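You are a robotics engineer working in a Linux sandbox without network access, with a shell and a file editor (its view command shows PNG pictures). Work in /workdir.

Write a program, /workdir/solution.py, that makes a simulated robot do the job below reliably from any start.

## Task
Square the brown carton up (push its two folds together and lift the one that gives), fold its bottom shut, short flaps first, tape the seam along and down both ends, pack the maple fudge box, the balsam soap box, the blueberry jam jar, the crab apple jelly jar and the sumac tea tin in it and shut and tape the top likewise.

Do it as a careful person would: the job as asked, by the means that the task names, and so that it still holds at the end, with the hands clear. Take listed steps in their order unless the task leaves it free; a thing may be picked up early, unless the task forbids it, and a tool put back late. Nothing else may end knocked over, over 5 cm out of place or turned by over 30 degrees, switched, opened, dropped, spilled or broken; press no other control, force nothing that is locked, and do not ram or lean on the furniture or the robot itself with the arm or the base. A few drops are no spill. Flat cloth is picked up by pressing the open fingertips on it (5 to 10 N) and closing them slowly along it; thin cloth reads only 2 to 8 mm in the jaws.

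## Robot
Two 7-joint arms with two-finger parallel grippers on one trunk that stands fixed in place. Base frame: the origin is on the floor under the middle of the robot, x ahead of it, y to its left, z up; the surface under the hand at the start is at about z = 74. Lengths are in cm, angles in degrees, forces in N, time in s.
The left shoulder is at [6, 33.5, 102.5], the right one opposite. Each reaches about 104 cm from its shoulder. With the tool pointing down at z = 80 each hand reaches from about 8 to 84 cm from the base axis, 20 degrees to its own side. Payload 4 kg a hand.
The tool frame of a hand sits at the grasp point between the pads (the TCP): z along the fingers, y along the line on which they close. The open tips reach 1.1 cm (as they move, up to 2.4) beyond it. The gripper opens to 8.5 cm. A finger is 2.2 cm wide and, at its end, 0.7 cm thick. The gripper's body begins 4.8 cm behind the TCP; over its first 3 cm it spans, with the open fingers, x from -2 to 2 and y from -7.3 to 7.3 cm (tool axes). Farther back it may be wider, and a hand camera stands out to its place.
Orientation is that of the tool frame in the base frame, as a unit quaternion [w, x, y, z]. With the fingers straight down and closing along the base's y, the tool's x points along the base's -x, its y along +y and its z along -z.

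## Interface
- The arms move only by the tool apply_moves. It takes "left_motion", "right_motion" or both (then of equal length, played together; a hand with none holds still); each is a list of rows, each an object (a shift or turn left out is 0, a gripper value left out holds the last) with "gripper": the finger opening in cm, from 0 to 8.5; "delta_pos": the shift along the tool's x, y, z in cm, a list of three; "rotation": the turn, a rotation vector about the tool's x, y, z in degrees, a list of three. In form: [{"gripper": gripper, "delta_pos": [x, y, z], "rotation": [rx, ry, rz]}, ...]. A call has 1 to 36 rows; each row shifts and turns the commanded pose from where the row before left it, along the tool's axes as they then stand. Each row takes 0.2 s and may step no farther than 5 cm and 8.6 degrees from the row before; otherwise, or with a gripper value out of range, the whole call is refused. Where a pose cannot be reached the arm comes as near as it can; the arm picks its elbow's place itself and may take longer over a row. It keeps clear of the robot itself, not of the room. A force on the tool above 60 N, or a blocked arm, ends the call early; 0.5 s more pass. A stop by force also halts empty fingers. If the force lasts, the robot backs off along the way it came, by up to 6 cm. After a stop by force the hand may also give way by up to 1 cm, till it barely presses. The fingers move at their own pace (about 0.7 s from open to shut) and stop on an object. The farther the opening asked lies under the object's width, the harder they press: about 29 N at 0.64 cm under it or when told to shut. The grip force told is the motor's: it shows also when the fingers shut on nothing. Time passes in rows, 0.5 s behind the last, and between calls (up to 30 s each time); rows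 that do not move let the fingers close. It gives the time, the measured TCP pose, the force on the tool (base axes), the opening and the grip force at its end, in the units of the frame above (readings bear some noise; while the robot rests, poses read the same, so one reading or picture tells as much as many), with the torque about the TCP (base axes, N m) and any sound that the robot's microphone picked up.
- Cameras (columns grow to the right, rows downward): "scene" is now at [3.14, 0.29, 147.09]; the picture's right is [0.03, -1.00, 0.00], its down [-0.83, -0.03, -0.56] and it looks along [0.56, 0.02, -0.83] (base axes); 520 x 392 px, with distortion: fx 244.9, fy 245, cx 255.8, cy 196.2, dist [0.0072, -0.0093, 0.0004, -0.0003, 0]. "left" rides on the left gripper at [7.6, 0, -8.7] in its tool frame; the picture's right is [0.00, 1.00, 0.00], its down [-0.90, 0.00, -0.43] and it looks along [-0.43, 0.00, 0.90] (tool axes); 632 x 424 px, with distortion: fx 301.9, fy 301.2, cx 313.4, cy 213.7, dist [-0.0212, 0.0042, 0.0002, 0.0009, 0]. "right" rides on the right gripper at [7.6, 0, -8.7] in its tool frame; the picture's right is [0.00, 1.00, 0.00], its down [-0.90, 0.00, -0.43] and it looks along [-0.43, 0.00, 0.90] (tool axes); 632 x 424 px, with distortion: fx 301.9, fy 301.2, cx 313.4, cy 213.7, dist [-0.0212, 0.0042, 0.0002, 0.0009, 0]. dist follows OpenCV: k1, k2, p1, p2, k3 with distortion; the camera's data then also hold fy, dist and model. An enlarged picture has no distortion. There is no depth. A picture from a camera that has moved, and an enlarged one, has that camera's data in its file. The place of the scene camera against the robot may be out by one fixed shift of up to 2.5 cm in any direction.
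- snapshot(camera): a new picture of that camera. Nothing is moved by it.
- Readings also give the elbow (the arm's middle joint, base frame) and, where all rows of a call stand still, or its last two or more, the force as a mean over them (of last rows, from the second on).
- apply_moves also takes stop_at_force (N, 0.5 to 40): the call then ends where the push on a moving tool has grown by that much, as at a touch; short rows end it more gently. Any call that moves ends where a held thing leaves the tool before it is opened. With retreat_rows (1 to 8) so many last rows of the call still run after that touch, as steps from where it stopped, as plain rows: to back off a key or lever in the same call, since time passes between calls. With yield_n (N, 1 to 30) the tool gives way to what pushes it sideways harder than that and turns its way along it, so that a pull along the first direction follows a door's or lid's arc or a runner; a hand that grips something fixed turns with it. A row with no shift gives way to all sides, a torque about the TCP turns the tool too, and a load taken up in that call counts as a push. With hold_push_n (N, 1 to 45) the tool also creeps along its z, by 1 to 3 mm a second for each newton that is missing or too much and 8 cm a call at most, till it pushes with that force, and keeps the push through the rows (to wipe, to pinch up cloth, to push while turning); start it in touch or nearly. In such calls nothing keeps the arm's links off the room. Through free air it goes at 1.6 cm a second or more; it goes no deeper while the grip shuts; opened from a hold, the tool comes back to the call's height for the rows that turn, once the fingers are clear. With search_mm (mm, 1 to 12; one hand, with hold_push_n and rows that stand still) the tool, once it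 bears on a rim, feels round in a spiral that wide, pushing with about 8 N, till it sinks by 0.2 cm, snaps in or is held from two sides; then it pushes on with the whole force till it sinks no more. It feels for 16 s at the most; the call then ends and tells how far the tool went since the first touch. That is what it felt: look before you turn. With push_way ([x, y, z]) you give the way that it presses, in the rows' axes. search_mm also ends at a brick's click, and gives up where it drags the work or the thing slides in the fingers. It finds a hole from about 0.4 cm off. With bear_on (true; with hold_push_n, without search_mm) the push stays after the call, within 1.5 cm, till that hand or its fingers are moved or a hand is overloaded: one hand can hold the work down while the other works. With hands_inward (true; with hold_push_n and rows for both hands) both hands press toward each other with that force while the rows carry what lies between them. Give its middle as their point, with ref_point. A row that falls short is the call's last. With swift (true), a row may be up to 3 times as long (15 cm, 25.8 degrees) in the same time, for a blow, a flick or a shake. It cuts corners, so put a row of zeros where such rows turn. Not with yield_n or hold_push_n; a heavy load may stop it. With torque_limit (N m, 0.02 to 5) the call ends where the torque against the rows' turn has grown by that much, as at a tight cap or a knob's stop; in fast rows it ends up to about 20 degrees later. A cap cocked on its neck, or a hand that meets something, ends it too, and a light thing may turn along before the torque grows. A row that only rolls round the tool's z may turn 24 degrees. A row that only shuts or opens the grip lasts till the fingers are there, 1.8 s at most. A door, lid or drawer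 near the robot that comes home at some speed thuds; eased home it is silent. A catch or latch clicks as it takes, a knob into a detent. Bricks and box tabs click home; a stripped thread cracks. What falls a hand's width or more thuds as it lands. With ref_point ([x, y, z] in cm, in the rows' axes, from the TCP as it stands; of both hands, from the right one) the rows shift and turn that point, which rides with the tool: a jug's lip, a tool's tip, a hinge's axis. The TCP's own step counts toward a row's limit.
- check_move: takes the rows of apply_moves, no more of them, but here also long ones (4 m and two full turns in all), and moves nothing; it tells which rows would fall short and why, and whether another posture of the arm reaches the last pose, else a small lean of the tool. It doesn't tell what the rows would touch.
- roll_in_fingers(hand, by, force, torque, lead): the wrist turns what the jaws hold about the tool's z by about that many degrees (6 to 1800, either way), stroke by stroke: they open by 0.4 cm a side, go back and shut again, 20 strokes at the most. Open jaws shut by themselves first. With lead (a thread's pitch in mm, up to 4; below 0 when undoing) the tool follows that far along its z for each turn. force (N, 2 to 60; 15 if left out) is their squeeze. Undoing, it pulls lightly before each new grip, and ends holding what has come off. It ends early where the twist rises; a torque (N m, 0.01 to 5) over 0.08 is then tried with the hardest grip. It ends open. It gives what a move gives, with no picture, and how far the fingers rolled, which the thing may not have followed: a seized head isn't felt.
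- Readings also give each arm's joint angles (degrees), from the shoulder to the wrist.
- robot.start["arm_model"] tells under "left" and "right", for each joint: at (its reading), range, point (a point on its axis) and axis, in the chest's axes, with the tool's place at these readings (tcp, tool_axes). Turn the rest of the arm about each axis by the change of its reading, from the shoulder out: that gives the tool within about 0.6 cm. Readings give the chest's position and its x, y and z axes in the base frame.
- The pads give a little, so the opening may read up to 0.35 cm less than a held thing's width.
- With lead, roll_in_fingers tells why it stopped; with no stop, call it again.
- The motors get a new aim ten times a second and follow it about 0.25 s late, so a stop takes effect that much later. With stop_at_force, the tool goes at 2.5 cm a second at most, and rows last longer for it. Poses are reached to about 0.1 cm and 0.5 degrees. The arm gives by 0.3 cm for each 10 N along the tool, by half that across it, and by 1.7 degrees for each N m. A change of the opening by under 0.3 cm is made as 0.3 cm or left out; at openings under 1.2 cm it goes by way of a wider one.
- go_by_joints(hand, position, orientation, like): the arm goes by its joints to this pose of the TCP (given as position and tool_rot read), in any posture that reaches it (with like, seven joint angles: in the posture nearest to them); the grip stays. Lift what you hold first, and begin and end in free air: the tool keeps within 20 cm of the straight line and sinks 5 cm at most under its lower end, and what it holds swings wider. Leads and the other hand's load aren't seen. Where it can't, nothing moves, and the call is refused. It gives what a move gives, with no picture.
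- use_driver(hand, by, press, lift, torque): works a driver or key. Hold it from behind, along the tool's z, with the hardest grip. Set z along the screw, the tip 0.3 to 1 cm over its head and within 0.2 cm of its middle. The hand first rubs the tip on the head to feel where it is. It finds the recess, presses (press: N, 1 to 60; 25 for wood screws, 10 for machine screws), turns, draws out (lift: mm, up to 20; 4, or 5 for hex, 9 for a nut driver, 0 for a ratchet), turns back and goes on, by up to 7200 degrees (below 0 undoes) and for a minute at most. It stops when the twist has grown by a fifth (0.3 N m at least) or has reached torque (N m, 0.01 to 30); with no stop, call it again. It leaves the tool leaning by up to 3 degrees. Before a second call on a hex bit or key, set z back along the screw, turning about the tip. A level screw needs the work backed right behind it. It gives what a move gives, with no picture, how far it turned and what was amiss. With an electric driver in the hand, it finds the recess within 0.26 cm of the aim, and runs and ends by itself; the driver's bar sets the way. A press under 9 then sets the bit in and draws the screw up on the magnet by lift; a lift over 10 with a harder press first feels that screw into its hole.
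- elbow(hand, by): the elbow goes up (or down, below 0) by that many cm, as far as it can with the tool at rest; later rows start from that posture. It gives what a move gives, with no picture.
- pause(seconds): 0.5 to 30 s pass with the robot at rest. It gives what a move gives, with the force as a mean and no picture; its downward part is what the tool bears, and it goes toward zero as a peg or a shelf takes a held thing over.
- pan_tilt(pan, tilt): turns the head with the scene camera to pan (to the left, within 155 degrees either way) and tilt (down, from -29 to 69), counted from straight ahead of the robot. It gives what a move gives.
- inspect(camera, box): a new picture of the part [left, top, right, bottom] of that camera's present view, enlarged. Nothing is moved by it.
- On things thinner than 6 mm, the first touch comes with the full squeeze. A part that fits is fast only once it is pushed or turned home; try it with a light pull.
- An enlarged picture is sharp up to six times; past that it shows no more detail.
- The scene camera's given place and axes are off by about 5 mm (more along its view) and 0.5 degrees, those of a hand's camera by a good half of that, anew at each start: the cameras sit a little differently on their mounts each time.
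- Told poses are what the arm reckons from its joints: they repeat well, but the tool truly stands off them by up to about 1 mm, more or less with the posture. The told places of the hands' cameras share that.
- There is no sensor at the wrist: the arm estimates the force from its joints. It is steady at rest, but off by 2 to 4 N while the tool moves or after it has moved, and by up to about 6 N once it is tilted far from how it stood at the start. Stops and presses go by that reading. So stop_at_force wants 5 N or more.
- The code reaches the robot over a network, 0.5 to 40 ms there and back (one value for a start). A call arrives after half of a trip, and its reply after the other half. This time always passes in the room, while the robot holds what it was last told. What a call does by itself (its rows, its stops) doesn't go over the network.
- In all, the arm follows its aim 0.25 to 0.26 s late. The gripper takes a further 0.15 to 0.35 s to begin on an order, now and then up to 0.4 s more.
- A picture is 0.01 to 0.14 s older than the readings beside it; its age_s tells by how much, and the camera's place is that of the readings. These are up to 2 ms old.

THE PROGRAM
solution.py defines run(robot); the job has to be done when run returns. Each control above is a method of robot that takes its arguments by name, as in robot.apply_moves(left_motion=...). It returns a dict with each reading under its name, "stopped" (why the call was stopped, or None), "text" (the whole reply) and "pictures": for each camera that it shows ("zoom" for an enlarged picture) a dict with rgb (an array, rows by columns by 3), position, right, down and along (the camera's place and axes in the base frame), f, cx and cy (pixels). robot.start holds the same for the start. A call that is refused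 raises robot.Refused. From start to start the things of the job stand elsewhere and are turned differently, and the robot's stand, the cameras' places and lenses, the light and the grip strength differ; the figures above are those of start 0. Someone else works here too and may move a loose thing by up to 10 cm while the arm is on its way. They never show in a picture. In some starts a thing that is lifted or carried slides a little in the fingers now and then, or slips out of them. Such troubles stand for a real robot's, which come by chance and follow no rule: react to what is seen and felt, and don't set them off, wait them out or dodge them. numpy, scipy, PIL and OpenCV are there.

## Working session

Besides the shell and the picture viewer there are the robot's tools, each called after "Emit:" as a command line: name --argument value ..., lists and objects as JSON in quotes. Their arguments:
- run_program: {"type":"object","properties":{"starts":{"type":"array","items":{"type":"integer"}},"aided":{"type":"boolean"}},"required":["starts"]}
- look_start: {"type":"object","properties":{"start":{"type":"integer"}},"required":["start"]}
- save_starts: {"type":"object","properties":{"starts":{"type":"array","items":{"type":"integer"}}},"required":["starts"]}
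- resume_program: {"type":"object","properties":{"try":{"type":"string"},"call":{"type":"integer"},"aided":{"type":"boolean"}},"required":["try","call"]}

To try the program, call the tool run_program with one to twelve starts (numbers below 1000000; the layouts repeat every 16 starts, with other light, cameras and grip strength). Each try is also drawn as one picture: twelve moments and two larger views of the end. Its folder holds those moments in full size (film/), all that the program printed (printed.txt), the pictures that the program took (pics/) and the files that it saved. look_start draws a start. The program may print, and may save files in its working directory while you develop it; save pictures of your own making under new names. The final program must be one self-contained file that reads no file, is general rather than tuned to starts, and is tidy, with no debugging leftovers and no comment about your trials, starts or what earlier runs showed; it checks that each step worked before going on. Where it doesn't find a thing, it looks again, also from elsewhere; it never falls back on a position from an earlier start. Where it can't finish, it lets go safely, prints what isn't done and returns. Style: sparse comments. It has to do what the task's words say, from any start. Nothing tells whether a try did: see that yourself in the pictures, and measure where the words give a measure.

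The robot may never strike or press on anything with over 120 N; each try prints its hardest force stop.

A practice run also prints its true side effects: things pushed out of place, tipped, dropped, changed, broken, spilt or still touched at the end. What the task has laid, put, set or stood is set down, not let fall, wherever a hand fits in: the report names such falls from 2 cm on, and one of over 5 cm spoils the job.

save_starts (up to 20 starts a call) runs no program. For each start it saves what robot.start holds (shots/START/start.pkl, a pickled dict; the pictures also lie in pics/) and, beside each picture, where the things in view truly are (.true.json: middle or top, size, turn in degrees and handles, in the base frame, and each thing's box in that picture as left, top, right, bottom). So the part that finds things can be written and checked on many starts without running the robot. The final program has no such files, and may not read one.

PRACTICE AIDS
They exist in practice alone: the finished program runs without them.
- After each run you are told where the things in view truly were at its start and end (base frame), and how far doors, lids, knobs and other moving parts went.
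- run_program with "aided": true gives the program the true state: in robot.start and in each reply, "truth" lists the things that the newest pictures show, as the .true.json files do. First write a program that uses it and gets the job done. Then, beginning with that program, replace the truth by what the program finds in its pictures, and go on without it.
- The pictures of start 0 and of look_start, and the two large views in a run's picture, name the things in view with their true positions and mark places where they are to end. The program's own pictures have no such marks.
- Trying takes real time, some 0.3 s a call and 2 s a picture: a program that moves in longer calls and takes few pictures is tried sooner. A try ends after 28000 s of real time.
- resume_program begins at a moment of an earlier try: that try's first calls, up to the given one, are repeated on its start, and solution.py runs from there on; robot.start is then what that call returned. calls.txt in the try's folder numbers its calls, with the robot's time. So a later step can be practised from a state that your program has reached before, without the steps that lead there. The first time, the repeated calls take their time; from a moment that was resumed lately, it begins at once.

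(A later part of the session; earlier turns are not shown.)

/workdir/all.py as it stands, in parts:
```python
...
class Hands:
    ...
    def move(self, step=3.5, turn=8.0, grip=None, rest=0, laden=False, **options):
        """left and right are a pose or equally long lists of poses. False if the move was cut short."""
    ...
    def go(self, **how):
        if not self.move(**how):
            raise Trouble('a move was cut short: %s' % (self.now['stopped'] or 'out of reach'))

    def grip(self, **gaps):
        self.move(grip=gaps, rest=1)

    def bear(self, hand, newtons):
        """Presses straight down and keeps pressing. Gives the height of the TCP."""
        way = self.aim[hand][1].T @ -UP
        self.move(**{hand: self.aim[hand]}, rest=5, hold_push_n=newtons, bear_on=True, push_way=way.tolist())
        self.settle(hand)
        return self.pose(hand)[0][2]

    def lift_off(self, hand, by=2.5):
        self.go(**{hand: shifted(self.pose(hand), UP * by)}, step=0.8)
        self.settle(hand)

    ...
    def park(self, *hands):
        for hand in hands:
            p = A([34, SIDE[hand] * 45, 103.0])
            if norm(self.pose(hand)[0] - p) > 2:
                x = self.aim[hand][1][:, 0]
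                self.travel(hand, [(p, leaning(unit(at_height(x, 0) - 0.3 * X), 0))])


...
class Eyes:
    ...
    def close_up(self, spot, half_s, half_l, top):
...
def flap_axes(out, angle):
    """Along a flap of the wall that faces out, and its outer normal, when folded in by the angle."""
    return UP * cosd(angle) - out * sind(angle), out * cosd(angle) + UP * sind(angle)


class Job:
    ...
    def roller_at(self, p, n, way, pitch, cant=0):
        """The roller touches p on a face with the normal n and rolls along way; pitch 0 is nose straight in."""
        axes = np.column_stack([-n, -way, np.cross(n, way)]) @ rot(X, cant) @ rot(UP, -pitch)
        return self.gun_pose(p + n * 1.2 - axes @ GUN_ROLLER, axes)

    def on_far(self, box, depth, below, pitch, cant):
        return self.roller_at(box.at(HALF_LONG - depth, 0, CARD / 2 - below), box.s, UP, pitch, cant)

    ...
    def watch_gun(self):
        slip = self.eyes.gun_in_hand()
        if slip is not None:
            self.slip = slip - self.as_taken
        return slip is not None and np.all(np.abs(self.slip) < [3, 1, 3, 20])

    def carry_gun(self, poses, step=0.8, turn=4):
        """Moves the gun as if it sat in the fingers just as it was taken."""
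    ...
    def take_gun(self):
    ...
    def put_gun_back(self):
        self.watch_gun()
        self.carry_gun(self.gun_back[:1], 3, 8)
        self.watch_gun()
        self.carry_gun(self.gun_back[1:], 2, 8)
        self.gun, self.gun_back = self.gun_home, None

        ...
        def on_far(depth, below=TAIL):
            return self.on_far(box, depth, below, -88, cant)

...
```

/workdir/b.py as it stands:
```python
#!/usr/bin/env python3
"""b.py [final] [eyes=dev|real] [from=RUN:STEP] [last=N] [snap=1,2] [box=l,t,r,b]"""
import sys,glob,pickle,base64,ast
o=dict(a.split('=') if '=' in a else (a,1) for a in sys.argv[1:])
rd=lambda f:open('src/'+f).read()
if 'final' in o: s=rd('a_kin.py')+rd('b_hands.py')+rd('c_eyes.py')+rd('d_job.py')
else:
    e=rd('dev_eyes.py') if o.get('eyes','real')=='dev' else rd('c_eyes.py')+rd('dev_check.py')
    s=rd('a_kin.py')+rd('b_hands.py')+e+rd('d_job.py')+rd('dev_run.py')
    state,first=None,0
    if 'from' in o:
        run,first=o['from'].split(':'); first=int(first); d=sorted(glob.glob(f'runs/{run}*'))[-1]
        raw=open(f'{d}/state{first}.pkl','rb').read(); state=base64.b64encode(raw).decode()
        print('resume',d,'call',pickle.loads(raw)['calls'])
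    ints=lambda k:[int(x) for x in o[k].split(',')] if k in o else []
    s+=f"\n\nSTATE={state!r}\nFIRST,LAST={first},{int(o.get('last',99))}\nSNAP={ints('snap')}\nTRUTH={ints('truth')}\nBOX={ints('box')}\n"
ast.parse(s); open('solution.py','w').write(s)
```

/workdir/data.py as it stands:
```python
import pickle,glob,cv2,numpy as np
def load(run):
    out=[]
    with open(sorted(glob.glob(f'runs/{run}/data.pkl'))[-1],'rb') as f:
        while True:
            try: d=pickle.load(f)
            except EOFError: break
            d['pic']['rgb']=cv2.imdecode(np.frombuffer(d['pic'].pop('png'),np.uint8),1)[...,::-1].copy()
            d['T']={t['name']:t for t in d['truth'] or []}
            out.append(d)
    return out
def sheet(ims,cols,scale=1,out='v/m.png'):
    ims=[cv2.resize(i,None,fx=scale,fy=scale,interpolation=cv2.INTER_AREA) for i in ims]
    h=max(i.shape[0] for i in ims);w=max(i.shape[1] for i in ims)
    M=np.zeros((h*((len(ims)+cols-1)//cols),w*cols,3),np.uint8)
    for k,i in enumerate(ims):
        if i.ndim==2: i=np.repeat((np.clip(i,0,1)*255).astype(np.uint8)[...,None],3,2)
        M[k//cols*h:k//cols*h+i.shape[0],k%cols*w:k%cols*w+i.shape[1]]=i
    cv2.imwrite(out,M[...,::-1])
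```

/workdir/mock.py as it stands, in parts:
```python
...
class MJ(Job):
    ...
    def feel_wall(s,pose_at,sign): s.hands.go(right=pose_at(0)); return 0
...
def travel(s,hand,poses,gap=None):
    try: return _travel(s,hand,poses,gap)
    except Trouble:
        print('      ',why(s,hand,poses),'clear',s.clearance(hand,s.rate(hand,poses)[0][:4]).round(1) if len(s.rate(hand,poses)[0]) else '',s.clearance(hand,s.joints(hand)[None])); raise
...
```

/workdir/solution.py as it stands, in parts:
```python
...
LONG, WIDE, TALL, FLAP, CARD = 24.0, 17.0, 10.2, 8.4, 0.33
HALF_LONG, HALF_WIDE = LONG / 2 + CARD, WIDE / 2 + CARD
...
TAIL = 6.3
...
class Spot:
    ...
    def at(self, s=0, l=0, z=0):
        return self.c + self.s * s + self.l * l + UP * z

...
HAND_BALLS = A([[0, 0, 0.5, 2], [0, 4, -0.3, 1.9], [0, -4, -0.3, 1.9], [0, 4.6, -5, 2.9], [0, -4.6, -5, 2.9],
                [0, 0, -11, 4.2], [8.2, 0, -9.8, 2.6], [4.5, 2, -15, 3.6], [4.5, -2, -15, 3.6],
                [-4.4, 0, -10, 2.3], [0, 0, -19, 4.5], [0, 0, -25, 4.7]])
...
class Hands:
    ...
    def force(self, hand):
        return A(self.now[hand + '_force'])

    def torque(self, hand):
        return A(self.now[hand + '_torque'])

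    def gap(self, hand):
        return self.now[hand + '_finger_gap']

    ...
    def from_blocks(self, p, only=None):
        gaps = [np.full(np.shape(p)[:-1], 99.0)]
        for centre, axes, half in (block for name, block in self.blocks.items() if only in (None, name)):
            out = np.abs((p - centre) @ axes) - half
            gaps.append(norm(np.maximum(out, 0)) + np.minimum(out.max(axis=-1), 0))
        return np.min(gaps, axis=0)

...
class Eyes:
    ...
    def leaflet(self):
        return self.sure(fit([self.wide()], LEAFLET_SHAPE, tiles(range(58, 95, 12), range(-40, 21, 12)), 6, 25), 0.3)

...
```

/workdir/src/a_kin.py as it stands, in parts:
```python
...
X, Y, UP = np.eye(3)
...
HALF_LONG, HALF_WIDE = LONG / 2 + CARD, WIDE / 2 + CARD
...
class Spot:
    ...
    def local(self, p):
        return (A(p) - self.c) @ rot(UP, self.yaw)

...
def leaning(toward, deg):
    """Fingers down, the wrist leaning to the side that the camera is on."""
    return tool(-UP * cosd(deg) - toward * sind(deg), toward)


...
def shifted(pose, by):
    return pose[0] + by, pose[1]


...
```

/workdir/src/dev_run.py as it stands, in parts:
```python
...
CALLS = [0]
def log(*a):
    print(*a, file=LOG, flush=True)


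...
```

```bash
cd /workdir
cat > x_tape.py <<'E'


def x_tape(self):
    hands, box = self.hands, self.box
    self.take_gun()
    s, top = box.s, box.at(z=CARD / 2)
    near = top - s * HALF_LONG
    log('LEAF', self.leaflet.c.round(1), self.leaflet.yaw)

    def state(tag):
        log('X', tag, 'Tl %.2f' % (hands.torque('right') @ box.l), 'Ts %.2f Tz %.2f' % (hands.torque('right') @ box.s, hands.torque('right')[2]), 'Fs %.1f Fz %.1f' % (hands.force('right') @ s, hands.force('right')[2]), 'g%.2f' % hands.gap('right'), hands.heard)
        hands.heard = ''

    self.carry_gun([self.on_far(box, -1.4, -2, -88, 0)], 3, 8)
    self.watch_gun()
    for pitch in (-88, -65):
        p, R = self.on_far(box, -1.4, TAIL, pitch, 0)
        room = (hands.from_blocks(p + HAND_BALLS[:, :3] @ R.T, 'leaflet') - HAND_BALLS[:, 3]).min(), hands.from_blocks(p - R[:, 2] * 31, 'leaflet') - 5
        log('room', pitch, room)
        if min(room) < 1:
            continue
        for depth in (0.3, 0.8, 1.3, 1.8, 2.3, 2.8):
            self.carry_gun([self.on_far(box, -1.3, 1, pitch, 0), self.on_far(box, -1.3, TAIL, pitch, 0)], 2)
            state('free')
            self.carry_gun([self.on_far(box, depth, TAIL, pitch, 0)], 0.5)
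            state('far %d d%.1f set' % (pitch, depth))
            self.carry_gun([self.on_far(box, depth, 1, pitch, 0)], 0.5)
            state('far %d d%.1f run' % (pitch, depth))
            if abs(hands.gap('right') - 2.2) > 0.35:
                break
        self.carry_gun([self.on_far(box, -1.3, 1, pitch, 0)], 2)
        self.watch_gun()
    self.carry_gun([self.on_far(box, -1.4, -2, -88, 0)], 3, 8)
    self.carry_gun([self.beside], 3, 8)


Job.tape = x_tape
E
./b.py eyes=real from=049_start64:6 last=6 truth=6 && python3 - <<'E'
s=open('solution.py').read()
i=s.index('\n\nSTATE=')
open('solution.py','w').write(s[:i]+open('x_tape.py').read()+s[i:])
E
python3 - <<'E'
import re
s=open('b.py').read()
if 'x=' not in s:
    s=s.replace("    state,first=None,0\n","    if 'x' in o: s+=open(o['x']).read()\n    state,first=None,0\n").replace('[box=l,t,r,b]','[box=l,t,r,b] [x=extra.py]')
    open('b.py','w').write(s)
E
```

```text
resume runs/049_start64 call 177
```

Emit:
resume_program --try "049_start64" --call 177 --aided true

```text
start 64: the program ran to its end; ended at 464 s after 46 calls; force stops 0; side effects: none; picture: runs/051_start64/film.png
truly, at the start (base frame, cm): brown carton middle [59.2, -20.5, 74.2], turned -68.0 degrees; maple fudge box middle [45.0, 24.1, 75.7], turned 29.0 degrees; brown carton inside top [55.1, -22.1, 82.8], turned -68.0 degrees; balsam soap box middle [66.3, 4.1, 75.4], turned 119.0 degrees; blueberry jam jar middle [51.6, 7.7, 77.0], turned -66.0 degrees; crab apple jelly jar middle [38.9, 12.8, 77.0], turned 104.0 degrees; sumac tea tin middle [40.7, 0.3, 77.1], turned -105.0 degrees; brown carton left bottom flap middle [49.6, -20.6, 74.9], turned to 0.0 degrees (shut 90.0, open 0.0); brown carton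 front bottom flap middle [50.5, -24.0, 74.2], turned to 0.0 degrees (shut 90.0, open 0.0); brown carton left wall middle [57.9, -17.2, 74.9], turned to 2.0 degrees (shut 90.0, open 0.0); brown carton back bottom flap middle [56.9, -39.7, 75.2], turned to 0.0 degrees (shut 90.0, open 0.0); brown carton left top flap middle [66.3, -13.9, 74.9], turned to 0.0 degrees (shut 90.0, open 0.0); brown carton front top flap middle [67.9, -17.0, 74.2], turned to 0.0 degrees (shut 90.0, open 0.0); brown carton back wall middle [65.6, -36.2, 75.2], turned to 178.0 degrees (shut 90.0, open 0.0)
truly, at the end (base frame, cm): brown carton middle [44.6, -3.6, 87.6], turned -165.0 degrees; maple fudge box middle [45.0, 24.1, 75.7], turned 29.0 degrees; brown carton inside top [46.8, -12.0, 92.1], turned -165.0 degrees; balsam soap box middle [66.4, 27.1, 75.4], turned 110.0 degrees; blueberry jam jar middle [65.4, 15.9, 77.0], turned -66.0 degrees; crab apple jelly jar middle [38.9, 12.8, 77.0], turned 104.0 degrees; sumac tea tin middle [55.3, 17.0, 77.1], turned -106.0 degrees; brown carton back bottom flap middle [47.5, -17.3, 95.3], turned to 53.4 degrees (shut 90.0, open 0.0); brown carton back wall middle [48.4, -20.6, 87.6], turned to 92.3 degrees (shut 90.0, open 0.0); brown carton right bottom flap middle [38.9, -14.3, 92.3], turned to 89.8 degrees (shut 90.0, open 0.0); brown carton right wall middle [34.7, -15.2, 87.6], turned to 87.7 degrees (shut 90.0, open 0.0); brown carton back top flap middle [48.4, -20.6, 78.3], turned to 0.3 degrees (shut 90.0, open 0.0); brown carton right top flap middle [34.7, -15.2, 78.7], turned to -0.0 degrees (shut 90.0, open 0.0); brown carton front bottom flap middle [45.5, -7.0, 95.3], turned to 53.4 degrees (shut 90.0, open 0.0); red tape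 gun middle [61.6, -58.6, 76.9], turned 22.0 degrees; brown carton left bottom flap middle [54.1, -10.0, 92.3], turned to 89.9 degrees (shut 90.0, open 0.0)
truly, parts that move: brown carton left bottom flap turns from 90 (shut) to 0 (open) degrees: 0 at the start, 0 to 134.2 on the way, 89.9 at the end; brown carton front bottom flap turns from 90 (shut) to 0 (open) degrees: 0 at the start, -1.8 to 90.3 on the way, 53.4 at the end; brown carton left wall turns from 90 (shut) to 0 (open) degrees: 2 at the start, 2 to 91.7 on the way, 87.7 at the end; brown carton back bottom flap turns from 90 (shut) to 0 (open) degrees: 0 at the start, -0.3 to 90.3 on the way, 53.4 at the end; brown carton left top flap turns from 90 (shut) to 0 (open) degrees: 0 at the start, 0 to 0 on the way, 0 at the end; brown carton front top flap turns from 90 (shut) to 0 (open) degrees: 0 at the start, 0 to 1 on the way, 1 at the end; brown carton back wall turns from 90 (shut) to 0 (open) degrees: 178 at the start, 88.3 to 178 on the way, 92.3 at the end; brown carton back top flap turns from 90 (shut) to 0 (open) degrees: 0 at the start, -0.2 to 1.7 on the way, 0.3 at the end
Stopped in step 6 taping the bottom : the tape gun is held up: out of reach line 1772 call 209
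```

```bash
cd /workdir && grep -E "^X|^room|^LEAF|gun_in_hand|reach" runs/051_start64/log.txt | cut -c1-150; grep "x_tape" runs/051_start64/log.txt | sed 's/.*g2/g2/' | cut -c1-70 | head -24
```

```text
EYE 184 gun_in_hand [-0.04 -0.    0.32 -0.54] score 0.75
LEAF [ 85.1 -18.5  74. ] -0.421211860633376
EYE 188 gun_in_hand [ 0.56 -0.   -0.49  5.7 ] score 0.75
room -88 (np.float64(21.667957375546045), np.float64(21.179305964607586))
X free Tl -0.16 Ts 0.27 Tz -0.46 Fs -3.6 Fz -5.5 g2.20 
X far -88 d0.3 set Tl -0.20 Ts 0.11 Tz -0.75 Fs -5.5 Fz -4.3 g2.20 
X far -88 d0.3 run Tl -0.24 Ts 0.28 Tz -0.57 Fs -4.1 Fz -5.0 g2.20 
X free Tl -0.28 Ts -0.02 Tz -0.75 Fs -5.4 Fz -4.5 g2.20 
X far -88 d0.8 set Tl -0.58 Ts -0.14 Tz -0.42 Fs -2.1 Fz -3.2 g2.20 
X far -88 d0.8 run Tl -0.51 Ts 0.16 Tz -0.57 Fs -2.3 Fz -4.8 g2.20 
X free Tl -0.20 Ts 0.19 Tz -0.79 Fs -5.8 Fz -4.7 g2.20 
X far -88 d1.3 set Tl -0.88 Ts 0.23 Tz -0.40 Fs 0.7 Fz -4.6 g2.20 
X far -88 d1.3 run Tl -0.82 Ts 0.05 Tz -0.52 Fs -1.3 Fz -5.3 g2.20 
X free Tl -0.21 Ts 0.03 Tz -0.46 Fs -4.0 Fz -4.0 g2.20 
X far -88 d1.8 set Tl -1.09 Ts 0.19 Tz -0.65 Fs -0.3 Fz -5.5 g2.24 
X far -88 d1.8 run Tl -0.87 Ts 0.13 Tz -0.59 Fs -0.7 Fz -5.3 g2.24 rip
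X free Tl -0.17 Ts -0.11 Tz -0.55 Fs -4.5 Fz -3.9 g2.20 snap
X far -88 d2.3 set Tl -1.30 Ts 0.18 Tz -0.51 Fs 1.5 Fz -4.2 g2.28 
X far -88 d2.3 run Tl -0.92 Ts 0.06 Tz -0.55 Fs 0.1 Fz -5.3 g2.32 rip
X free Tl -0.23 Ts -0.02 Tz -0.31 Fs -2.7 Fz -4.0 g2.20 snap
X far -88 d2.8 set Tl -1.06 Ts 0.34 Tz -0.68 Fs 0.9 Fz -5.4 g2.36 
X far -88 d2.8 run Tl -0.94 Ts 0.08 Tz -0.55 Fs 0.1 Fz -5.1 g2.36 rip
EYE 208 gun_in_hand [ 0.99  0.   -0.89  8.08] score 0.75
room -65 (np.float64(15.5859656776701), np.float64(14.079828877000786))
209 t437 x_tape:1772 appl r[70.3,-6.0,108.4] F[-3,-2,-4] g2.2/24   right hand out of reach, approached as far as the arm can q[-2, 82, -26, 2, -58, 10
STOP the tape gun is held up: out of reach
211 t438 let_go:1629 appl r[70.1,-6.0,111.4] F[-3,-2,-5] g2.2/25   right hand out of reach, approached as far as the arm can q[-2, 79, -21, 2, -64, 10
EYE 213 gun_in_hand [ 0.97  0.   -0.9   8.13] score 0.75
EYE 215 gun_in_hand [ 1.74 -0.   -3.16 23.95] score 0.75
g2.2/24   [45.4, -3.6, 87.6] -164/90 bbf=90 btf=1 fbf=90 ftf=1 lbf=90 
g2.2/25   [45.4, -3.6, 87.6] -164/90 bbf=90 btf=1 fbf=90 ftf=1 lbf=90 
g2.2/25   [45.4, -3.6, 87.6] -164/90 bbf=90 btf=1 fbf=90 ftf=1 lbf=90 
g2.2/25   [45.4, -3.6, 87.6] -164/90 bbf=90 btf=1 fbf=90 ftf=1 lbf=90 
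g2.2/25   [45.4, -3.6, 87.6] -164/90 bbf=90 btf=1 fbf=90 ftf=1 lbf=90 
g2.2/25   [45.4, -3.6, 87.6] -164/90 bbf=90 btf=1 fbf=90 ftf=1 lbf=90 
g2.2/24   [45.4, -3.6, 87.6] -164/90 bbf=90 btf=1 fbf=90 ftf=1 lbf=90 
g2.2/25   [45.4, -3.6, 87.6] -164/90 bbf=90 btf=1 fbf=90 ftf=1 lbf=90 
g2.2/26   [45.4, -3.6, 87.7] -164/90 bbf=90 btf=1 fbf=90 ftf=1 lbf=90 
g2.2/25   [45.3, -3.6, 87.8] -164/90 bbf=90 btf=1 fbf=90 ftf=1 lbf=90 
g2.2/24   [45.4, -3.6, 87.6] -164/90 bbf=90 btf=1 fbf=90 ftf=1 lbf=90 
g2.2/25   [45.3, -3.6, 87.7] -164/90 bbf=90 btf=1 fbf=90 ftf=1 lbf=90 
g2.2/25  rip [45.2, -3.6, 87.8] -164/90 bbf=90 btf=1 fbf=90 ftf=1 lbf=
g2.2/25  snap [45.4, -3.6, 87.6] -164/90 bbf=90 btf=1 fbf=90 ftf=1 lbf
g2.3/25   [45.3, -3.6, 87.7] -164/90 bbf=90 btf=1 fbf=90 ftf=1 lbf=90 
g2.3/24  rip [45.2, -3.6, 87.8] -164/90 bbf=90 btf=1 fbf=90 ftf=1 lbf=
g2.2/25  snap [45.4, -3.6, 87.6] -164/90 bbf=90 btf=1 fbf=90 ftf=1 lbf
g2.4/25   [45.2, -3.6, 87.8] -164/90 bbf=90 btf=1 fbf=90 ftf=1 lbf=90 
g2.4/25  rip [45.2, -3.6, 87.8] -164/90 bbf=90 btf=1 fbf=90 ftf=1 lbf=
g2.2/24   [45.4, -3.6, 87.6] -164/90 bbf=90 btf=1 fbf=90 ftf=1 lbf=90 
g2.2/24   right hand out of reach, approached as far as the arm can q[
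```

```bash
cd /workdir && for d in runs/048_start* runs/046_start* runs/049_start*; do echo -n "$d "; grep -o " g[0-9.]*/[0-9]*" $d/log.txt | sed 's/.*\///' | sort -n | tail -1; done; cat src/dev_slip.py | head -40; ls runs/048_start41
```

```text
runs/048_start41 21
runs/048_start48 36
runs/048_start49 43
runs/048_start50 24
runs/048_start51 32
runs/048_start52 44
runs/048_start53 26
runs/048_start54 38
runs/046_start32 20
runs/046_start33 18
runs/046_start37 20
runs/046_start41 21
runs/049_start57 30
runs/049_start60 40
runs/049_start64 26
runs/049_start65 38


def run(robot):
    robot = Counted(robot)
    job = Job(robot); hands, eyes = job.hands, job.eyes
    for t in robot.start['truth']: TT[t['name']] = dict(t, call=0)
    first = {n: A(t['centre']) for n, t in TT.items() if n in GOODS or n in ('brown carton', 'red tape gun', 'carton leaflet')}
    hands.park(*HANDS); eyes.face(-5); job.find_leaflet()
    job.flat = tspot('brown carton'); job.block(job.flat, 13.5, 20.5, TABLE + 1.3)
    def good(name, goods):
        robot.snapshot(camera='left'); s = tspot(name)
        if not s.near(goods[name], 0.5, 999): log('NUDGE', name, (s.c - goods[name].c).round(1), round(s.yaw - goods[name].yaw))
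        return Spot(s.c, goods[name].yaw + wrap(s.yaw - goods[name].yaw, 180))
    eyes.good = good
    def rel(name, h):
        t = TT[name]; p, R = hands.pose(h)
        return (A(t['centre']) - p) @ R, t['tilt'], t['call'] == CALLS[0]
    def goods_round():
      for name in GOODS:
        job.goods = {n: tspot(n) for n in GOODS}
        if TT[name]['tilt'] > 20 or TT[name]['centre'][2] < 70: continue
        try: way = job.pick(name, 12, lambda pose: [[shifted(pose, UP * 9), pose]])
        except Trouble as t: log('SLIP', name, t); continue
        if not way: log('SLIP', name, 'miss'); continue
        pose = way[-1]; r0 = rel(name, 'left')[0]; out = []; t0 = hands.now['time_s']
        for by in ([0, 0, 4], [0, 0, 9], [0, -6, 9], [0, 6, 9], [0, -6, 9], [0, 0, 9]):
            ok = hands.move(left=shifted(pose, A(by)), laden=True, rest=2)
            r, tilt, fresh = rel(name, 'left')
            if norm(r - r0) > 0.15 or not ok: out.append('t%.1f %s/%d%s' % (hands.now['time_s'] - t0, (r - r0).round(1).tolist(), tilt, '' if ok else ' OUT')); r0 = r
            if not ok: break
        if ok: hands.move(left=shifted(pose, -UP * 0.3), step=1, stop_at_force=7, laden=True)
        log('SLIP', name[:5], 'grip %.0f' % hands.squeeze('left'), *out, 'down %.1f' % (hands.pose('left')[0][2] - pose[0][2]))
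        hands.grip(left=7); hands.go(left=shifted(pose, UP * 12)); robot.snapshot(camera='scene')
    def gun_round():
        name = 'red tape gun'; robot.snapshot(camera='right'); gun = tspot(name)
        if TT[name]['tilt'] > 20: return
        grasp = gun.at(GUN_GRASP[0]); tip = job.raising(gun, -45 - gun.yaw, A([min(grasp[0], 48), np.clip(grasp[1], -60, -50), 0]))
        box = Spot([46, -11, ON_FLAPS], 17); top = box.at(z=0.2)
        b = job.roller_at(top - box.l * 17, UP, -box.s, 0); b = b[0], rot(UP, -25) @ b[1]
        legs = [shifted(tip[-1], UP * 5), b, job.on_far(box, -1.4, -2, -88, 0), job.roller_at(top, UP, -box.s, -45), job.roller_at(top - box.s * 14, -box.s, -UP, 42), b, shifted(tip[-1], UP * 5)]
calls.txt
data.pkl
film
film.png
log.txt
pics
printed.txt
solution.py
```

```bash
cd /workdir
cat >> src/dev_run.py <<'E'


def peek(job, hand='right'):
    hands, box = job.hands, job.box
    for end in (1, -1):
        pose = box.at(end * (HALF_LONG + 3), 0, 3.5), leaning(end * box.s, 0)
        try:
            hands.travel(hand, [shifted(pose, UP * 5), pose], gap=8.5)
            hands.go(**{hand: pose})
            r = hands.robot.snapshot(camera=hand)
            cv2.imwrite('peek%d_%d.png' % (CALLS[0], end), r['pictures'][hand]['rgb'][..., ::-1])
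            hands.go(**{hand: shifted(pose, UP * 5)})
        except Trouble as t:
            log('PEEK', t)
    hands.park(hand)
    v = job.eyes.close_up(box, HALF_LONG + 3, HALF_WIDE + 3, box.c[2])
E
cat > x_tape.py <<'E'


def lay_tape(self, firmer):
    hands, box = self.hands, self.box
    s, top, cant = box.s, box.at(z=CARD / 2), self.cant(box)
    far, near = top + s * HALF_LONG, top - s * HALF_LONG

    def runs(poses, step, tag=''):
        hands.heard = ''
        self.carry_gun(poses, step)
        log('X', tag, 'Tl %.2f' % (hands.torque('right') @ box.l), 'Fs %.1f Fz %.1f' % (hands.force('right') @ s, hands.force('right')[2]), 'g%.2f' % hands.gap('right'), hands.heard)
        return 'rip' in hands.heard

    def on_far(depth, below=TAIL):
        return self.on_far(box, depth, below, -88, cant)

    def on_top(along, pitch, depth=0.55):
        return self.roller_at(top + s * along - UP * (depth + firmer), UP, -s, pitch)

    def on_near(depth, below=1.5, pitch=42):
        return self.roller_at(near + s * depth - UP * below, -s, -UP, pitch)

    self.carry_gun([on_far(-1.4, -2)], 3, 8)
    self.watch_gun()
    runs([on_far(-1.3)], 2, 'free')
    wall = self.feel_wall(on_far, -1)
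    runs([on_far(wall + 1.1), on_far(wall + 1.3, TAIL - 1)], 0.6, 'far first 1, wall %.2f' % wall)
    runs([self.on_far(box, wall + 1.8, 0, -80, 0)], 0.8, 'far rest')
    corner = far - s * (wall - 0.1)
    runs([self.roller_at(corner - n * np.interp(a, [0, 90], [1.5, 0.55]), n, way, -80 + a * 0.5)
          for a in range(15, 91, 15) for way, n in [flap_axes(s, a)]], 0.8, 'corner')
    self.watch_gun()
    along = runs([on_top(3, -35)], 0.8, 'top1')
    if abs(box.local(hands.pose('left')[0])[1]) < 5.5:
        aside = self.aside(box, hands.pose('left'))
        hands.lift_off('left', 4)
        hands.go(left=aside[1:], grip={'left': 5})
        hands.bear('left', 22)
    self.watch_gun()
    end = -HALF_LONG - wall + 0.1
    along &= runs([on_top(-5, -45), on_top(end, -52), on_top(end - 1, -52, 0.4)], 0.8, 'top2')
    runs([on_near(-wall - 1.6, -0.6)], 0.8, 'over')
    self.watch_gun()
    runs([on_near(-wall - 1.5)], 0.8, 'free')
    wall = self.feel_wall(lambda depth: on_near(depth - wall), 1) - wall
    runs([on_near(wall + 0.7)], 0.5, 'near set, wall %.2f' % wall)
    for k in range(1, 4):
        runs([on_near(wall + 0.7 + 0.15 * k, 1.5 + 1.6 * k)], 0.5, 'near %d' % k)
        hands.move(right=hands.aim['right'], rest=6)
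    runs([on_near(wall - 2, TAIL, 50), on_near(wall - 3, -5, 50)], 1.5, 'away')
    runs([self.beside], 3, 'beside')
    return True


Job.lay_tape = lay_tape
_tape = Job.tape
Job.tape = lambda self: (_tape(self), peek(self))
E
./b.py eyes=real from=049_start64:6 last=6 x=x_tape.py
```

```text
resume runs/049_start64 call 177
```

Emit:
resume_program --try "049_start64" --call 177

```text
start 64: the program ran to its end; ended at 476 s after 58 calls; force stops 0; side effects: none; picture: runs/052_start64/film.png
truly, at the start (base frame, cm): brown carton middle [59.2, -20.5, 74.2], turned -68.0 degrees; maple fudge box middle [45.0, 24.1, 75.7], turned 29.0 degrees; brown carton inside top [55.1, -22.1, 82.8], turned -68.0 degrees; balsam soap box middle [66.3, 4.1, 75.4], turned 119.0 degrees; blueberry jam jar middle [51.6, 7.7, 77.0], turned -66.0 degrees; crab apple jelly jar middle [38.9, 12.8, 77.0], turned 104.0 degrees; sumac tea tin middle [40.7, 0.3, 77.1], turned -105.0 degrees; brown carton left bottom flap middle [49.6, -20.6, 74.9], turned to 0.0 degrees (shut 90.0, open 0.0); brown carton front bottom flap middle [50.5, -24.0, 74.2], turned to 0.0 degrees (shut 90.0, open 0.0); brown carton left wall middle [57.9, -17.2, 74.9], turned to 2.0 degrees (shut 90.0, open 0.0); brown carton back bottom flap middle [56.9, -39.7, 75.2], turned to 0.0 degrees (shut 90.0, open 0.0); brown carton left top flap middle [66.3, -13.9, 74.9], turned to 0.0 degrees (shut 90.0, open 0.0); brown carton front top flap middle [67.9, -17.0, 74.2], turned to 0.0 degrees (shut 90.0, open 0.0); brown carton back wall middle [65.6, -36.2, 75.2], turned to 178.0 degrees (shut 90.0, open 0.0)
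truly, at the end (base frame, cm): brown carton middle [45.4, -3.6, 87.6], turned -164.0 degrees; maple fudge box middle [45.0, 24.1, 75.7], turned 29.0 degrees; brown carton inside top [47.7, -12.0, 92.1], turned -164.0 degrees; balsam soap box middle [66.4, 27.1, 75.4], turned 110.0 degrees; blueberry jam jar middle [65.4, 15.9, 77.0], turned -66.0 degrees; crab apple jelly jar middle [38.9, 12.8, 77.0], turned 104.0 degrees; sumac tea tin middle [55.3, 17.0, 77.1], turned -106.0 degrees; brown carton back wall middle [49.5, -20.5, 87.6], turned to 92.3 degrees (shut 90.0, open 0.0); brown carton right bottom flap middle [39.9, -14.3, 92.3], turned to 90.0 degrees (shut 90.0, open 0.0); brown carton right wall middle [35.7, -15.4, 87.6], turned to 87.7 degrees (shut 90.0, open 0.0); brown carton back bottom flap middle [48.3, -16.3, 92.7], turned to 90.2 degrees (shut 90.0, open 0.0); brown carton right top flap middle [35.7, -15.3, 78.7], turned to -0.0 degrees (shut 90.0, open 0.0); brown carton front bottom flap middle [46.6, -7.8, 92.7], turned to 90.2 degrees (shut 90.0, open 0.0); red tape gun middle [60.7, -59.4, 76.9], turned 22.0 degrees; brown carton left bottom flap middle [55.0, -9.8, 92.3], turned to 90.0 degrees (shut 90.0, open 0.0)
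truly, parts that move: brown carton left bottom flap turns from 90 (shut) to 0 (open) degrees: 0 at the start, 0 to 90 on the way, 90 at the end; brown carton front bottom flap turns from 90 (shut) to 0 (open) degrees: 0 at the start, 0 to 90.3 on the way, 90.2 at the end; brown carton left wall turns from 90 (shut) to 0 (open) degrees: 2 at the start, 2 to 87.7 on the way, 87.7 at the end; brown carton back bottom flap turns from 90 (shut) to 0 (open) degrees: 0 at the start, 0 to 90.3 on the way, 90.2 at the end; brown carton left top flap turns from 90 (shut) to 0 (open) degrees: 0 at the start, 0 to 0 on the way, 0 at the end; brown carton front top flap turns from 90 (shut) to 0 (open) degrees: 0 at the start, -0.6 to 1.3 on the way, 0.7 at the end; brown carton back wall turns from 90 (shut) to 0 (open) degrees: 178 at the start, 92.3 to 178 on the way, 92.3 at the end; brown carton right bottom flap turns from 90 (shut) to 0 (open) degrees: 90 at the start, 90 to 90 on the way, 90 at the end
done; calls 234 cpu 4
```

```bash
cd /workdir && grep -E "^X|gun_in_hand|PEEK" runs/052_start64/log.txt | cut -c1-110; python3 - <<'E'
import cv2,glob,numpy as np
from data import *
fs=sorted(glob.glob('runs/052_start64/peek*'))
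D=load('052_start64')
ims=[cv2.imread(f)[...,::-1] for f in fs]+[[d for d in D if d['cam']=='zoom'][-1]['pic']['rgb']]
sheet(ims,2,1)
E
```

```text
EYE 184 gun_in_hand [-0.08 -0.    0.25 -0.72] score 0.78
EYE 187 gun_in_hand [-0.03 -0.   -0.12 -2.24] score 0.78
EYE 189 gun_in_hand [-0.04 -0.   -0.11 -1.94] score 0.78
EYE 201 gun_in_hand [ 0.1   0.   -0.25 -1.14] score 0.78
EYE 207 gun_in_hand [ 0.15 -0.   -0.26 -1.33] score 0.78
EYE 210 gun_in_hand [ 0.14 -0.   -0.24 -1.1 ] score 0.78
EYE 222 gun_in_hand [ 0.65 -0.   -0.28 -0.41] score 0.78
EYE 224 gun_in_hand [ 0.69 -0.   -0.31 -0.53] score 0.78Traceback (most recent call last):
  File "<stdin>", line 5, in <module>
IndexError: list index out of range
```

View /workdir/v/m.png

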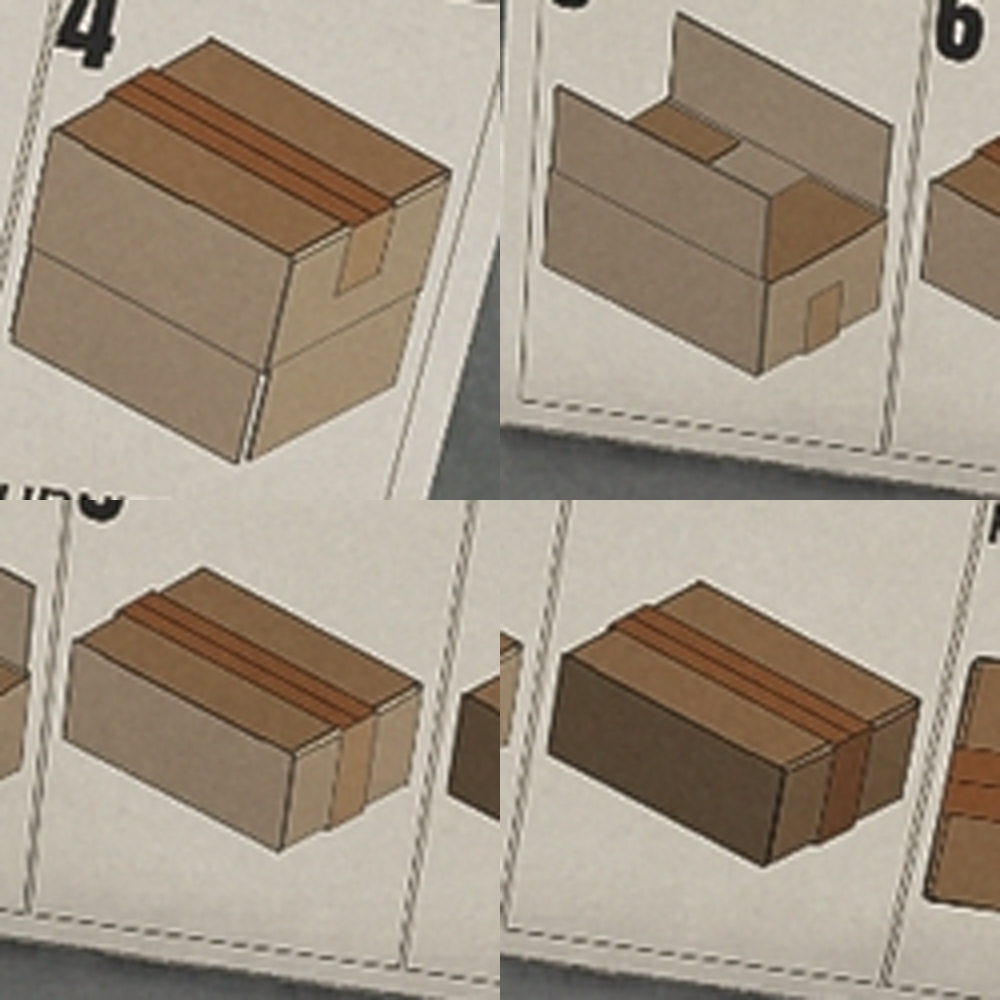

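```bash
cd /workdir && python3 - <<'E'
s=open('b.py').read()
s=s.replace("    state,first=None,0\n","    if 'x' in o: s+=open(o['x']).read()\n    state,first=None,0\n").replace('[box=l,t,r,b]','[box=l,t,r,b] [x=extra.py]')
open('b.py','w').write(s)
E
./b.py eyes=real from=049_start64:6 last=6 x=x_tape.py; grep -c "far first" solution.py
cat > pk.py <<'E'
import cv2,glob,sys,numpy as np
from data import *
ims=[]
for run in sys.argv[1:]:
    ims+=[cv2.imread(f)[:330,150:480,::-1] for f in sorted(glob.glob(f'runs/{run}/peek*'))]
sheet(ims,4,1)
E
```

```text
resume runs/049_start64 call 177
1
```

Emit:
resume_program --try "049_start64" --call 177

```text
start 64: the program ran to its end; ended at 498 s after 75 calls; force stops 0; side effects: none; picture: runs/053_start64/film.png
truly, at the start (base frame, cm): brown carton middle [59.2, -20.5, 74.2], turned -68.0 degrees; maple fudge box middle [45.0, 24.1, 75.7], turned 29.0 degrees; brown carton inside top [55.1, -22.1, 82.8], turned -68.0 degrees; balsam soap box middle [66.3, 4.1, 75.4], turned 119.0 degrees; blueberry jam jar middle [51.6, 7.7, 77.0], turned -66.0 degrees; crab apple jelly jar middle [38.9, 12.8, 77.0], turned 104.0 degrees; sumac tea tin middle [40.7, 0.3, 77.1], turned -105.0 degrees; brown carton left bottom flap middle [49.6, -20.6, 74.9], turned to 0.0 degrees (shut 90.0, open 0.0); brown carton front bottom flap middle [50.5, -24.0, 74.2], turned to 0.0 degrees (shut 90.0, open 0.0); brown carton left wall middle [57.9, -17.2, 74.9], turned to 2.0 degrees (shut 90.0, open 0.0); brown carton back bottom flap middle [56.9, -39.7, 75.2], turned to 0.0 degrees (shut 90.0, open 0.0); brown carton left top flap middle [66.3, -13.9, 74.9], turned to 0.0 degrees (shut 90.0, open 0.0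); brown carton front top flap middle [67.9, -17.0, 74.2], turned to 0.0 degrees (shut 90.0, open 0.0); brown carton back wall middle [65.6, -36.2, 75.2], turned to 178.0 degrees (shut 90.0, open 0.0)
truly, at the end (base frame, cm): brown carton middle [45.4, -3.6, 87.6], turned -164.0 degrees; maple fudge box middle [45.0, 24.1, 75.7], turned 29.0 degrees; brown carton inside top [47.7, -11.9, 92.1], turned -164.0 degrees; balsam soap box middle [66.4, 27.1, 75.4], turned 110.0 degrees; blueberry jam jar middle [65.4, 15.9, 77.0], turned -66.0 degrees; crab apple jelly jar middle [38.9, 12.8, 77.0], turned 104.0 degrees; sumac tea tin middle [55.3, 17.0, 77.1], turned -106.0 degrees; brown carton back wall middle [49.5, -20.5, 87.6], turned to 92.3 degrees (shut 90.0, open 0.0); brown carton right bottom flap middle [39.9, -14.3, 92.3], turned to 90.0 degrees (shut 90.0, open 0.0); brown carton right wall middle [35.7, -15.3, 87.6], turned to 87.7 degrees (shut 90.0, open 0.0); brown carton back bottom flap middle [48.3, -16.3, 92.7], turned to 90.2 degrees (shut 90.0, open 0.0); brown carton back top flap middle [49.4, -20.4, 78.3], turned to 1.2 degrees (shut 90.0, open 0.0); brown carton right top flap middle [35.7, -15.3, 78.7], turned to -0.0 degrees (shut 90.0, open 0.0); brown carton front bottom flap middle [46.6, -7.8, 92.7], turned to 90.3 degrees (shut 90.0, open 0.0); red tape gun middle [61.5, -58.8, 76.9], turned 22.0 degrees; brown carton left bottom flap middle [55.0, -9.8, 92.3], turned to 90.0 degrees (shut 90.0, open 0.0)
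truly, parts that move: brown carton left bottom flap turns from 90 (shut) to 0 (open) degrees: 0 at the start, 0 to 90 on the way, 90 at the end; brown carton front bottom flap turns from 90 (shut) to 0 (open) degrees: 0 at the start, 0 to 90.3 on the way, 90.3 at the end; brown carton left wall turns from 90 (shut) to 0 (open) degrees: 2 at the start, 2 to 87.7 on the way, 87.7 at the end; brown carton back bottom flap turns from 90 (shut) to 0 (open) degrees: 0 at the start, 0 to 90.3 on the way, 90.2 at the end; brown carton left top flap turns from 90 (shut) to 0 (open) degrees: 0 at the start, 0 to 0 on the way, 0 at the end; brown carton front top flap turns from 90 (shut) to 0 (open) degrees: 0 at the start, -0.2 to 1.4 on the way, 0.8 at the end; brown carton back wall turns from 90 (shut) to 0 (open) degrees: 178 at the start, 92.3 to 178 on the way, 92.3 at the end; brown carton right bottom flap turns from 90 (shut) to 0 (open) degrees: 90 at the start, 90 to 90 on the way, 90 at the end
done; calls 251 cpu 4
```

```bash
cd /workdir && grep -E "^X|gun_in_hand|PEEK" runs/053_start64/log.txt | cut -c1-110; python3 pk.py 053_start64
```

```text
EYE 184 gun_in_hand [-0.12 -0.    0.29 -0.59] score 0.77
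EYE 187 gun_in_hand [ 0.36 -0.   -0.43  4.98] score 0.77
EYE 189 gun_in_hand [ 0.34 -0.   -0.39  5.15] score 0.77
X free Tl -0.17 Fs -3.7 Fz -5.9 g2.20 
X far first 1, wall 0.80 Tl -1.06 Fs -0.3 Fz -6.2 g2.28 
X far rest Tl -0.92 Fs 0.3 Fz -4.6 g2.32 rip, rip
X corner Tl -0.55 Fs -0.3 Fz -1.7 g2.20 rip
EYE 201 gun_in_hand [ 0.52  0.   -0.59  6.14] score 0.77
X top1 Tl -0.75 Fs -2.3 Fz 2.2 g2.24 rip, rip
EYE 207 gun_in_hand [ 0.47  0.   -0.6   6.26] score 0.77
X top2 Tl 0.02 Fs -3.6 Fz -6.6 g2.20 rip, rip, rip, rip
X over Tl -0.12 Fs -4.3 Fz -6.9 g2.20 
EYE 210 gun_in_hand [ 0.61 -0.   -0.57  6.03] score 0.77
X free Tl -0.01 Fs -4.5 Fz -4.2 g2.20 
X near set, wall -0.04 Tl 0.62 Fs -9.0 Fz -4.8 g2.28 rip
X near 1 Tl 0.60 Fs -8.4 Fz -5.4 g2.32 
X near 2 Tl 0.52 Fs -8.5 Fz -3.5 g2.32 rip
X near 3 Tl 0.16 Fs -11.0 Fz -1.6 g2.36 
X away Tl -0.04 Fs -5.4 Fz -4.7 g2.24 snap
X beside Tl -0.40 Fs -4.5 Fz -6.5 g2.20 
EYE 228 gun_in_hand [ 1.14 -0.   -0.97  8.83] score 0.77
EYE 230 gun_in_hand [ 1.14 -0.   -1.02  8.65] score 0.77
```

View /workdir/v/m.png

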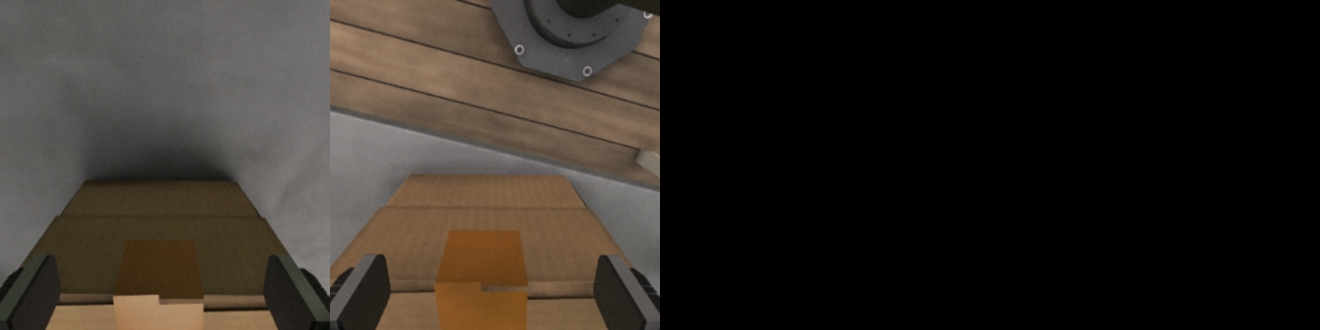

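```bash
cd /workdir
cat > x_tape.py <<'E'


def x_tape(self):
    hands, box = self.hands, self.box
    self.take_gun()
    s = box.s

    def runs(poses, step, tag=''):
        hands.heard = ''
        self.carry_gun(poses, step)
        log('X', tag, 'Tl %.2f' % (hands.torque('right') @ box.l), 'Fs %.1f Fz %.1f' % (hands.force('right') @ s, hands.force('right')[2]), 'g%.2f' % hands.gap('right'), hands.heard)

    def far(depth, below):
        return self.on_far(box, depth, below, -88, 0)

    self.carry_gun([far(-1.4, -2)], 3, 8)
    self.watch_gun()
    for d in (1.25, 1.4, 1.55, 1.7):
        runs([far(-1.3, 1), far(-1.3, 5.5), far(0, 5.5)], 2, 'free')
        runs([far(d, 5.5)], 0.15, 'set %.2f' % d)
        runs([far(d, 1)], 0.5, 'run')
    for d in (1.2, 0.8, 0.5):
        runs([far(-1.3, 1), far(-1.3, -9), far(-1.3, 5.5), far(0, 5.5)], 3, 'free')
        runs([far(2, 5.5)], 0.3, 'set 2')
        runs([far(d, 5.5)], 0.3, 'less %.2f' % d)
        runs([far(d, 1)], 0.5, 'run')
    runs([far(-1.3, 1), far(-1.3, -9), far(-1.3, 5.5), far(0, 5.5)], 3, 'free')
    runs([far(2, 5.5)], 0.3, 'set 2')
    runs([far(0, 5.5), far(0, 1)], 0.5, 'skip')
    runs([far(2, 1)], 0.3, 'set 2 further up')
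    self.carry_gun([far(-1.4, 1), far(-1.4, -2), self.beside], 3, 8)
    self.put_gun_back()
    hands.grip(right=5)


Job.tape = x_tape
E
./b.py eyes=real from=049_start64:6 last=6 x=x_tape.py
```

```text
resume runs/049_start64 call 177
```

Emit:
resume_program --try "049_start64" --call 177

```text
start 64: the program ran to its end; ended at 476 s after 49 calls; force stops 0; side effects: none; picture: runs/054_start64/film.png
truly, at the start (base frame, cm): brown carton middle [59.2, -20.5, 74.2], turned -68.0 degrees; maple fudge box middle [45.0, 24.1, 75.7], turned 29.0 degrees; brown carton inside top [55.1, -22.1, 82.8], turned -68.0 degrees; balsam soap box middle [66.3, 4.1, 75.4], turned 119.0 degrees; blueberry jam jar middle [51.6, 7.7, 77.0], turned -66.0 degrees; crab apple jelly jar middle [38.9, 12.8, 77.0], turned 104.0 degrees; sumac tea tin middle [40.7, 0.3, 77.1], turned -105.0 degrees; brown carton left bottom flap middle [49.6, -20.6, 74.9], turned to 0.0 degrees (shut 90.0, open 0.0); brown carton front bottom flap middle [50.5, -24.0, 74.2], turned to 0.0 degrees (shut 90.0, open 0.0); brown carton left wall middle [57.9, -17.2, 74.9], turned to 2.0 degrees (shut 90.0, open 0.0); brown carton back bottom flap middle [56.9, -39.7, 75.2], turned to 0.0 degrees (shut 90.0, open 0.0); brown carton left top flap middle [66.3, -13.9, 74.9], turned to 0.0 degrees (shut 90.0, open 0.0); brown carton front top flap middle [67.9, -17.0, 74.2], turned to 0.0 degrees (shut 90.0, open 0.0); brown carton back wall middle [65.6, -36.2, 75.2], turned to 178.0 degrees (shut 90.0, open 0.0)
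truly, at the end (base frame, cm): brown carton middle [44.6, -3.8, 87.6], turned -166.0 degrees; maple fudge box middle [45.0, 24.1, 75.7], turned 29.0 degrees; brown carton inside top [46.8, -12.2, 92.1], turned -166.0 degrees; balsam soap box middle [66.4, 27.1, 75.4], turned 110.0 degrees; blueberry jam jar middle [65.4, 15.9, 77.0], turned -66.0 degrees; crab apple jelly jar middle [38.9, 12.8, 77.0], turned 104.0 degrees; sumac tea tin middle [55.3, 17.0, 77.1], turned -106.0 degrees; brown carton back bottom flap middle [47.5, -17.4, 95.3], turned to 53.4 degrees (shut 90.0, open 0.0); brown carton back wall middle [48.3, -20.7, 87.6], turned to 92.3 degrees (shut 90.0, open 0.0); brown carton right bottom flap middle [38.9, -14.3, 92.3], turned to 89.7 degrees (shut 90.0, open 0.0); brown carton right wall middle [34.7, -15.3, 87.6], turned to 87.7 degrees (shut 90.0, open 0.0); brown carton back top flap middle [48.3, -20.7, 78.3], turned to 0.3 degrees (shut 90.0, open 0.0); brown carton right top flap middle [34.7, -15.3, 78.7], turned to -0.0 degrees (shut 90.0, open 0.0); brown carton front bottom flap middle [45.5, -7.1, 95.3], turned to 53.4 degrees (shut 90.0, open 0.0); red tape gun middle [66.0, -33.0, 76.9], turned 159.0 degrees; brown carton left bottom flap middle [54.1, -10.1, 92.4], turned to 88.9 degrees (shut 90.0, open 0.0)
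truly, parts that move: brown carton left bottom flap turns from 90 (shut) to 0 (open) degrees: 0 at the start, 0 to 90 on the way, 88.9 at the end; brown carton front bottom flap turns from 90 (shut) to 0 (open) degrees: 0 at the start, 0 to 90.3 on the way, 53.4 at the end; brown carton left wall turns from 90 (shut) to 0 (open) degrees: 2 at the start, 2 to 87.7 on the way, 87.7 at the end; brown carton back bottom flap turns from 90 (shut) to 0 (open) degrees: 0 at the start, 0 to 90.3 on the way, 53.4 at the end; brown carton left top flap turns from 90 (shut) to 0 (open) degrees: 0 at the start, 0 to 0 on the way, 0 at the end; brown carton front top flap turns from 90 (shut) to 0 (open) degrees: 0 at the start, 0 to 1.4 on the way, 1.4 at the end; brown carton back wall turns from 90 (shut) to 0 (open) degrees: 178 at the start, 92.3 to 178 on the way, 92.3 at the end; brown carton right bottom flap turns from 90 (shut) to 0 (open) degrees: 90 at the start, 89.7 to 90 on the way, 89.7 at the end
Stopped in step 6 taping the bottom : the tape gun slipped out line 1511 call 219
```

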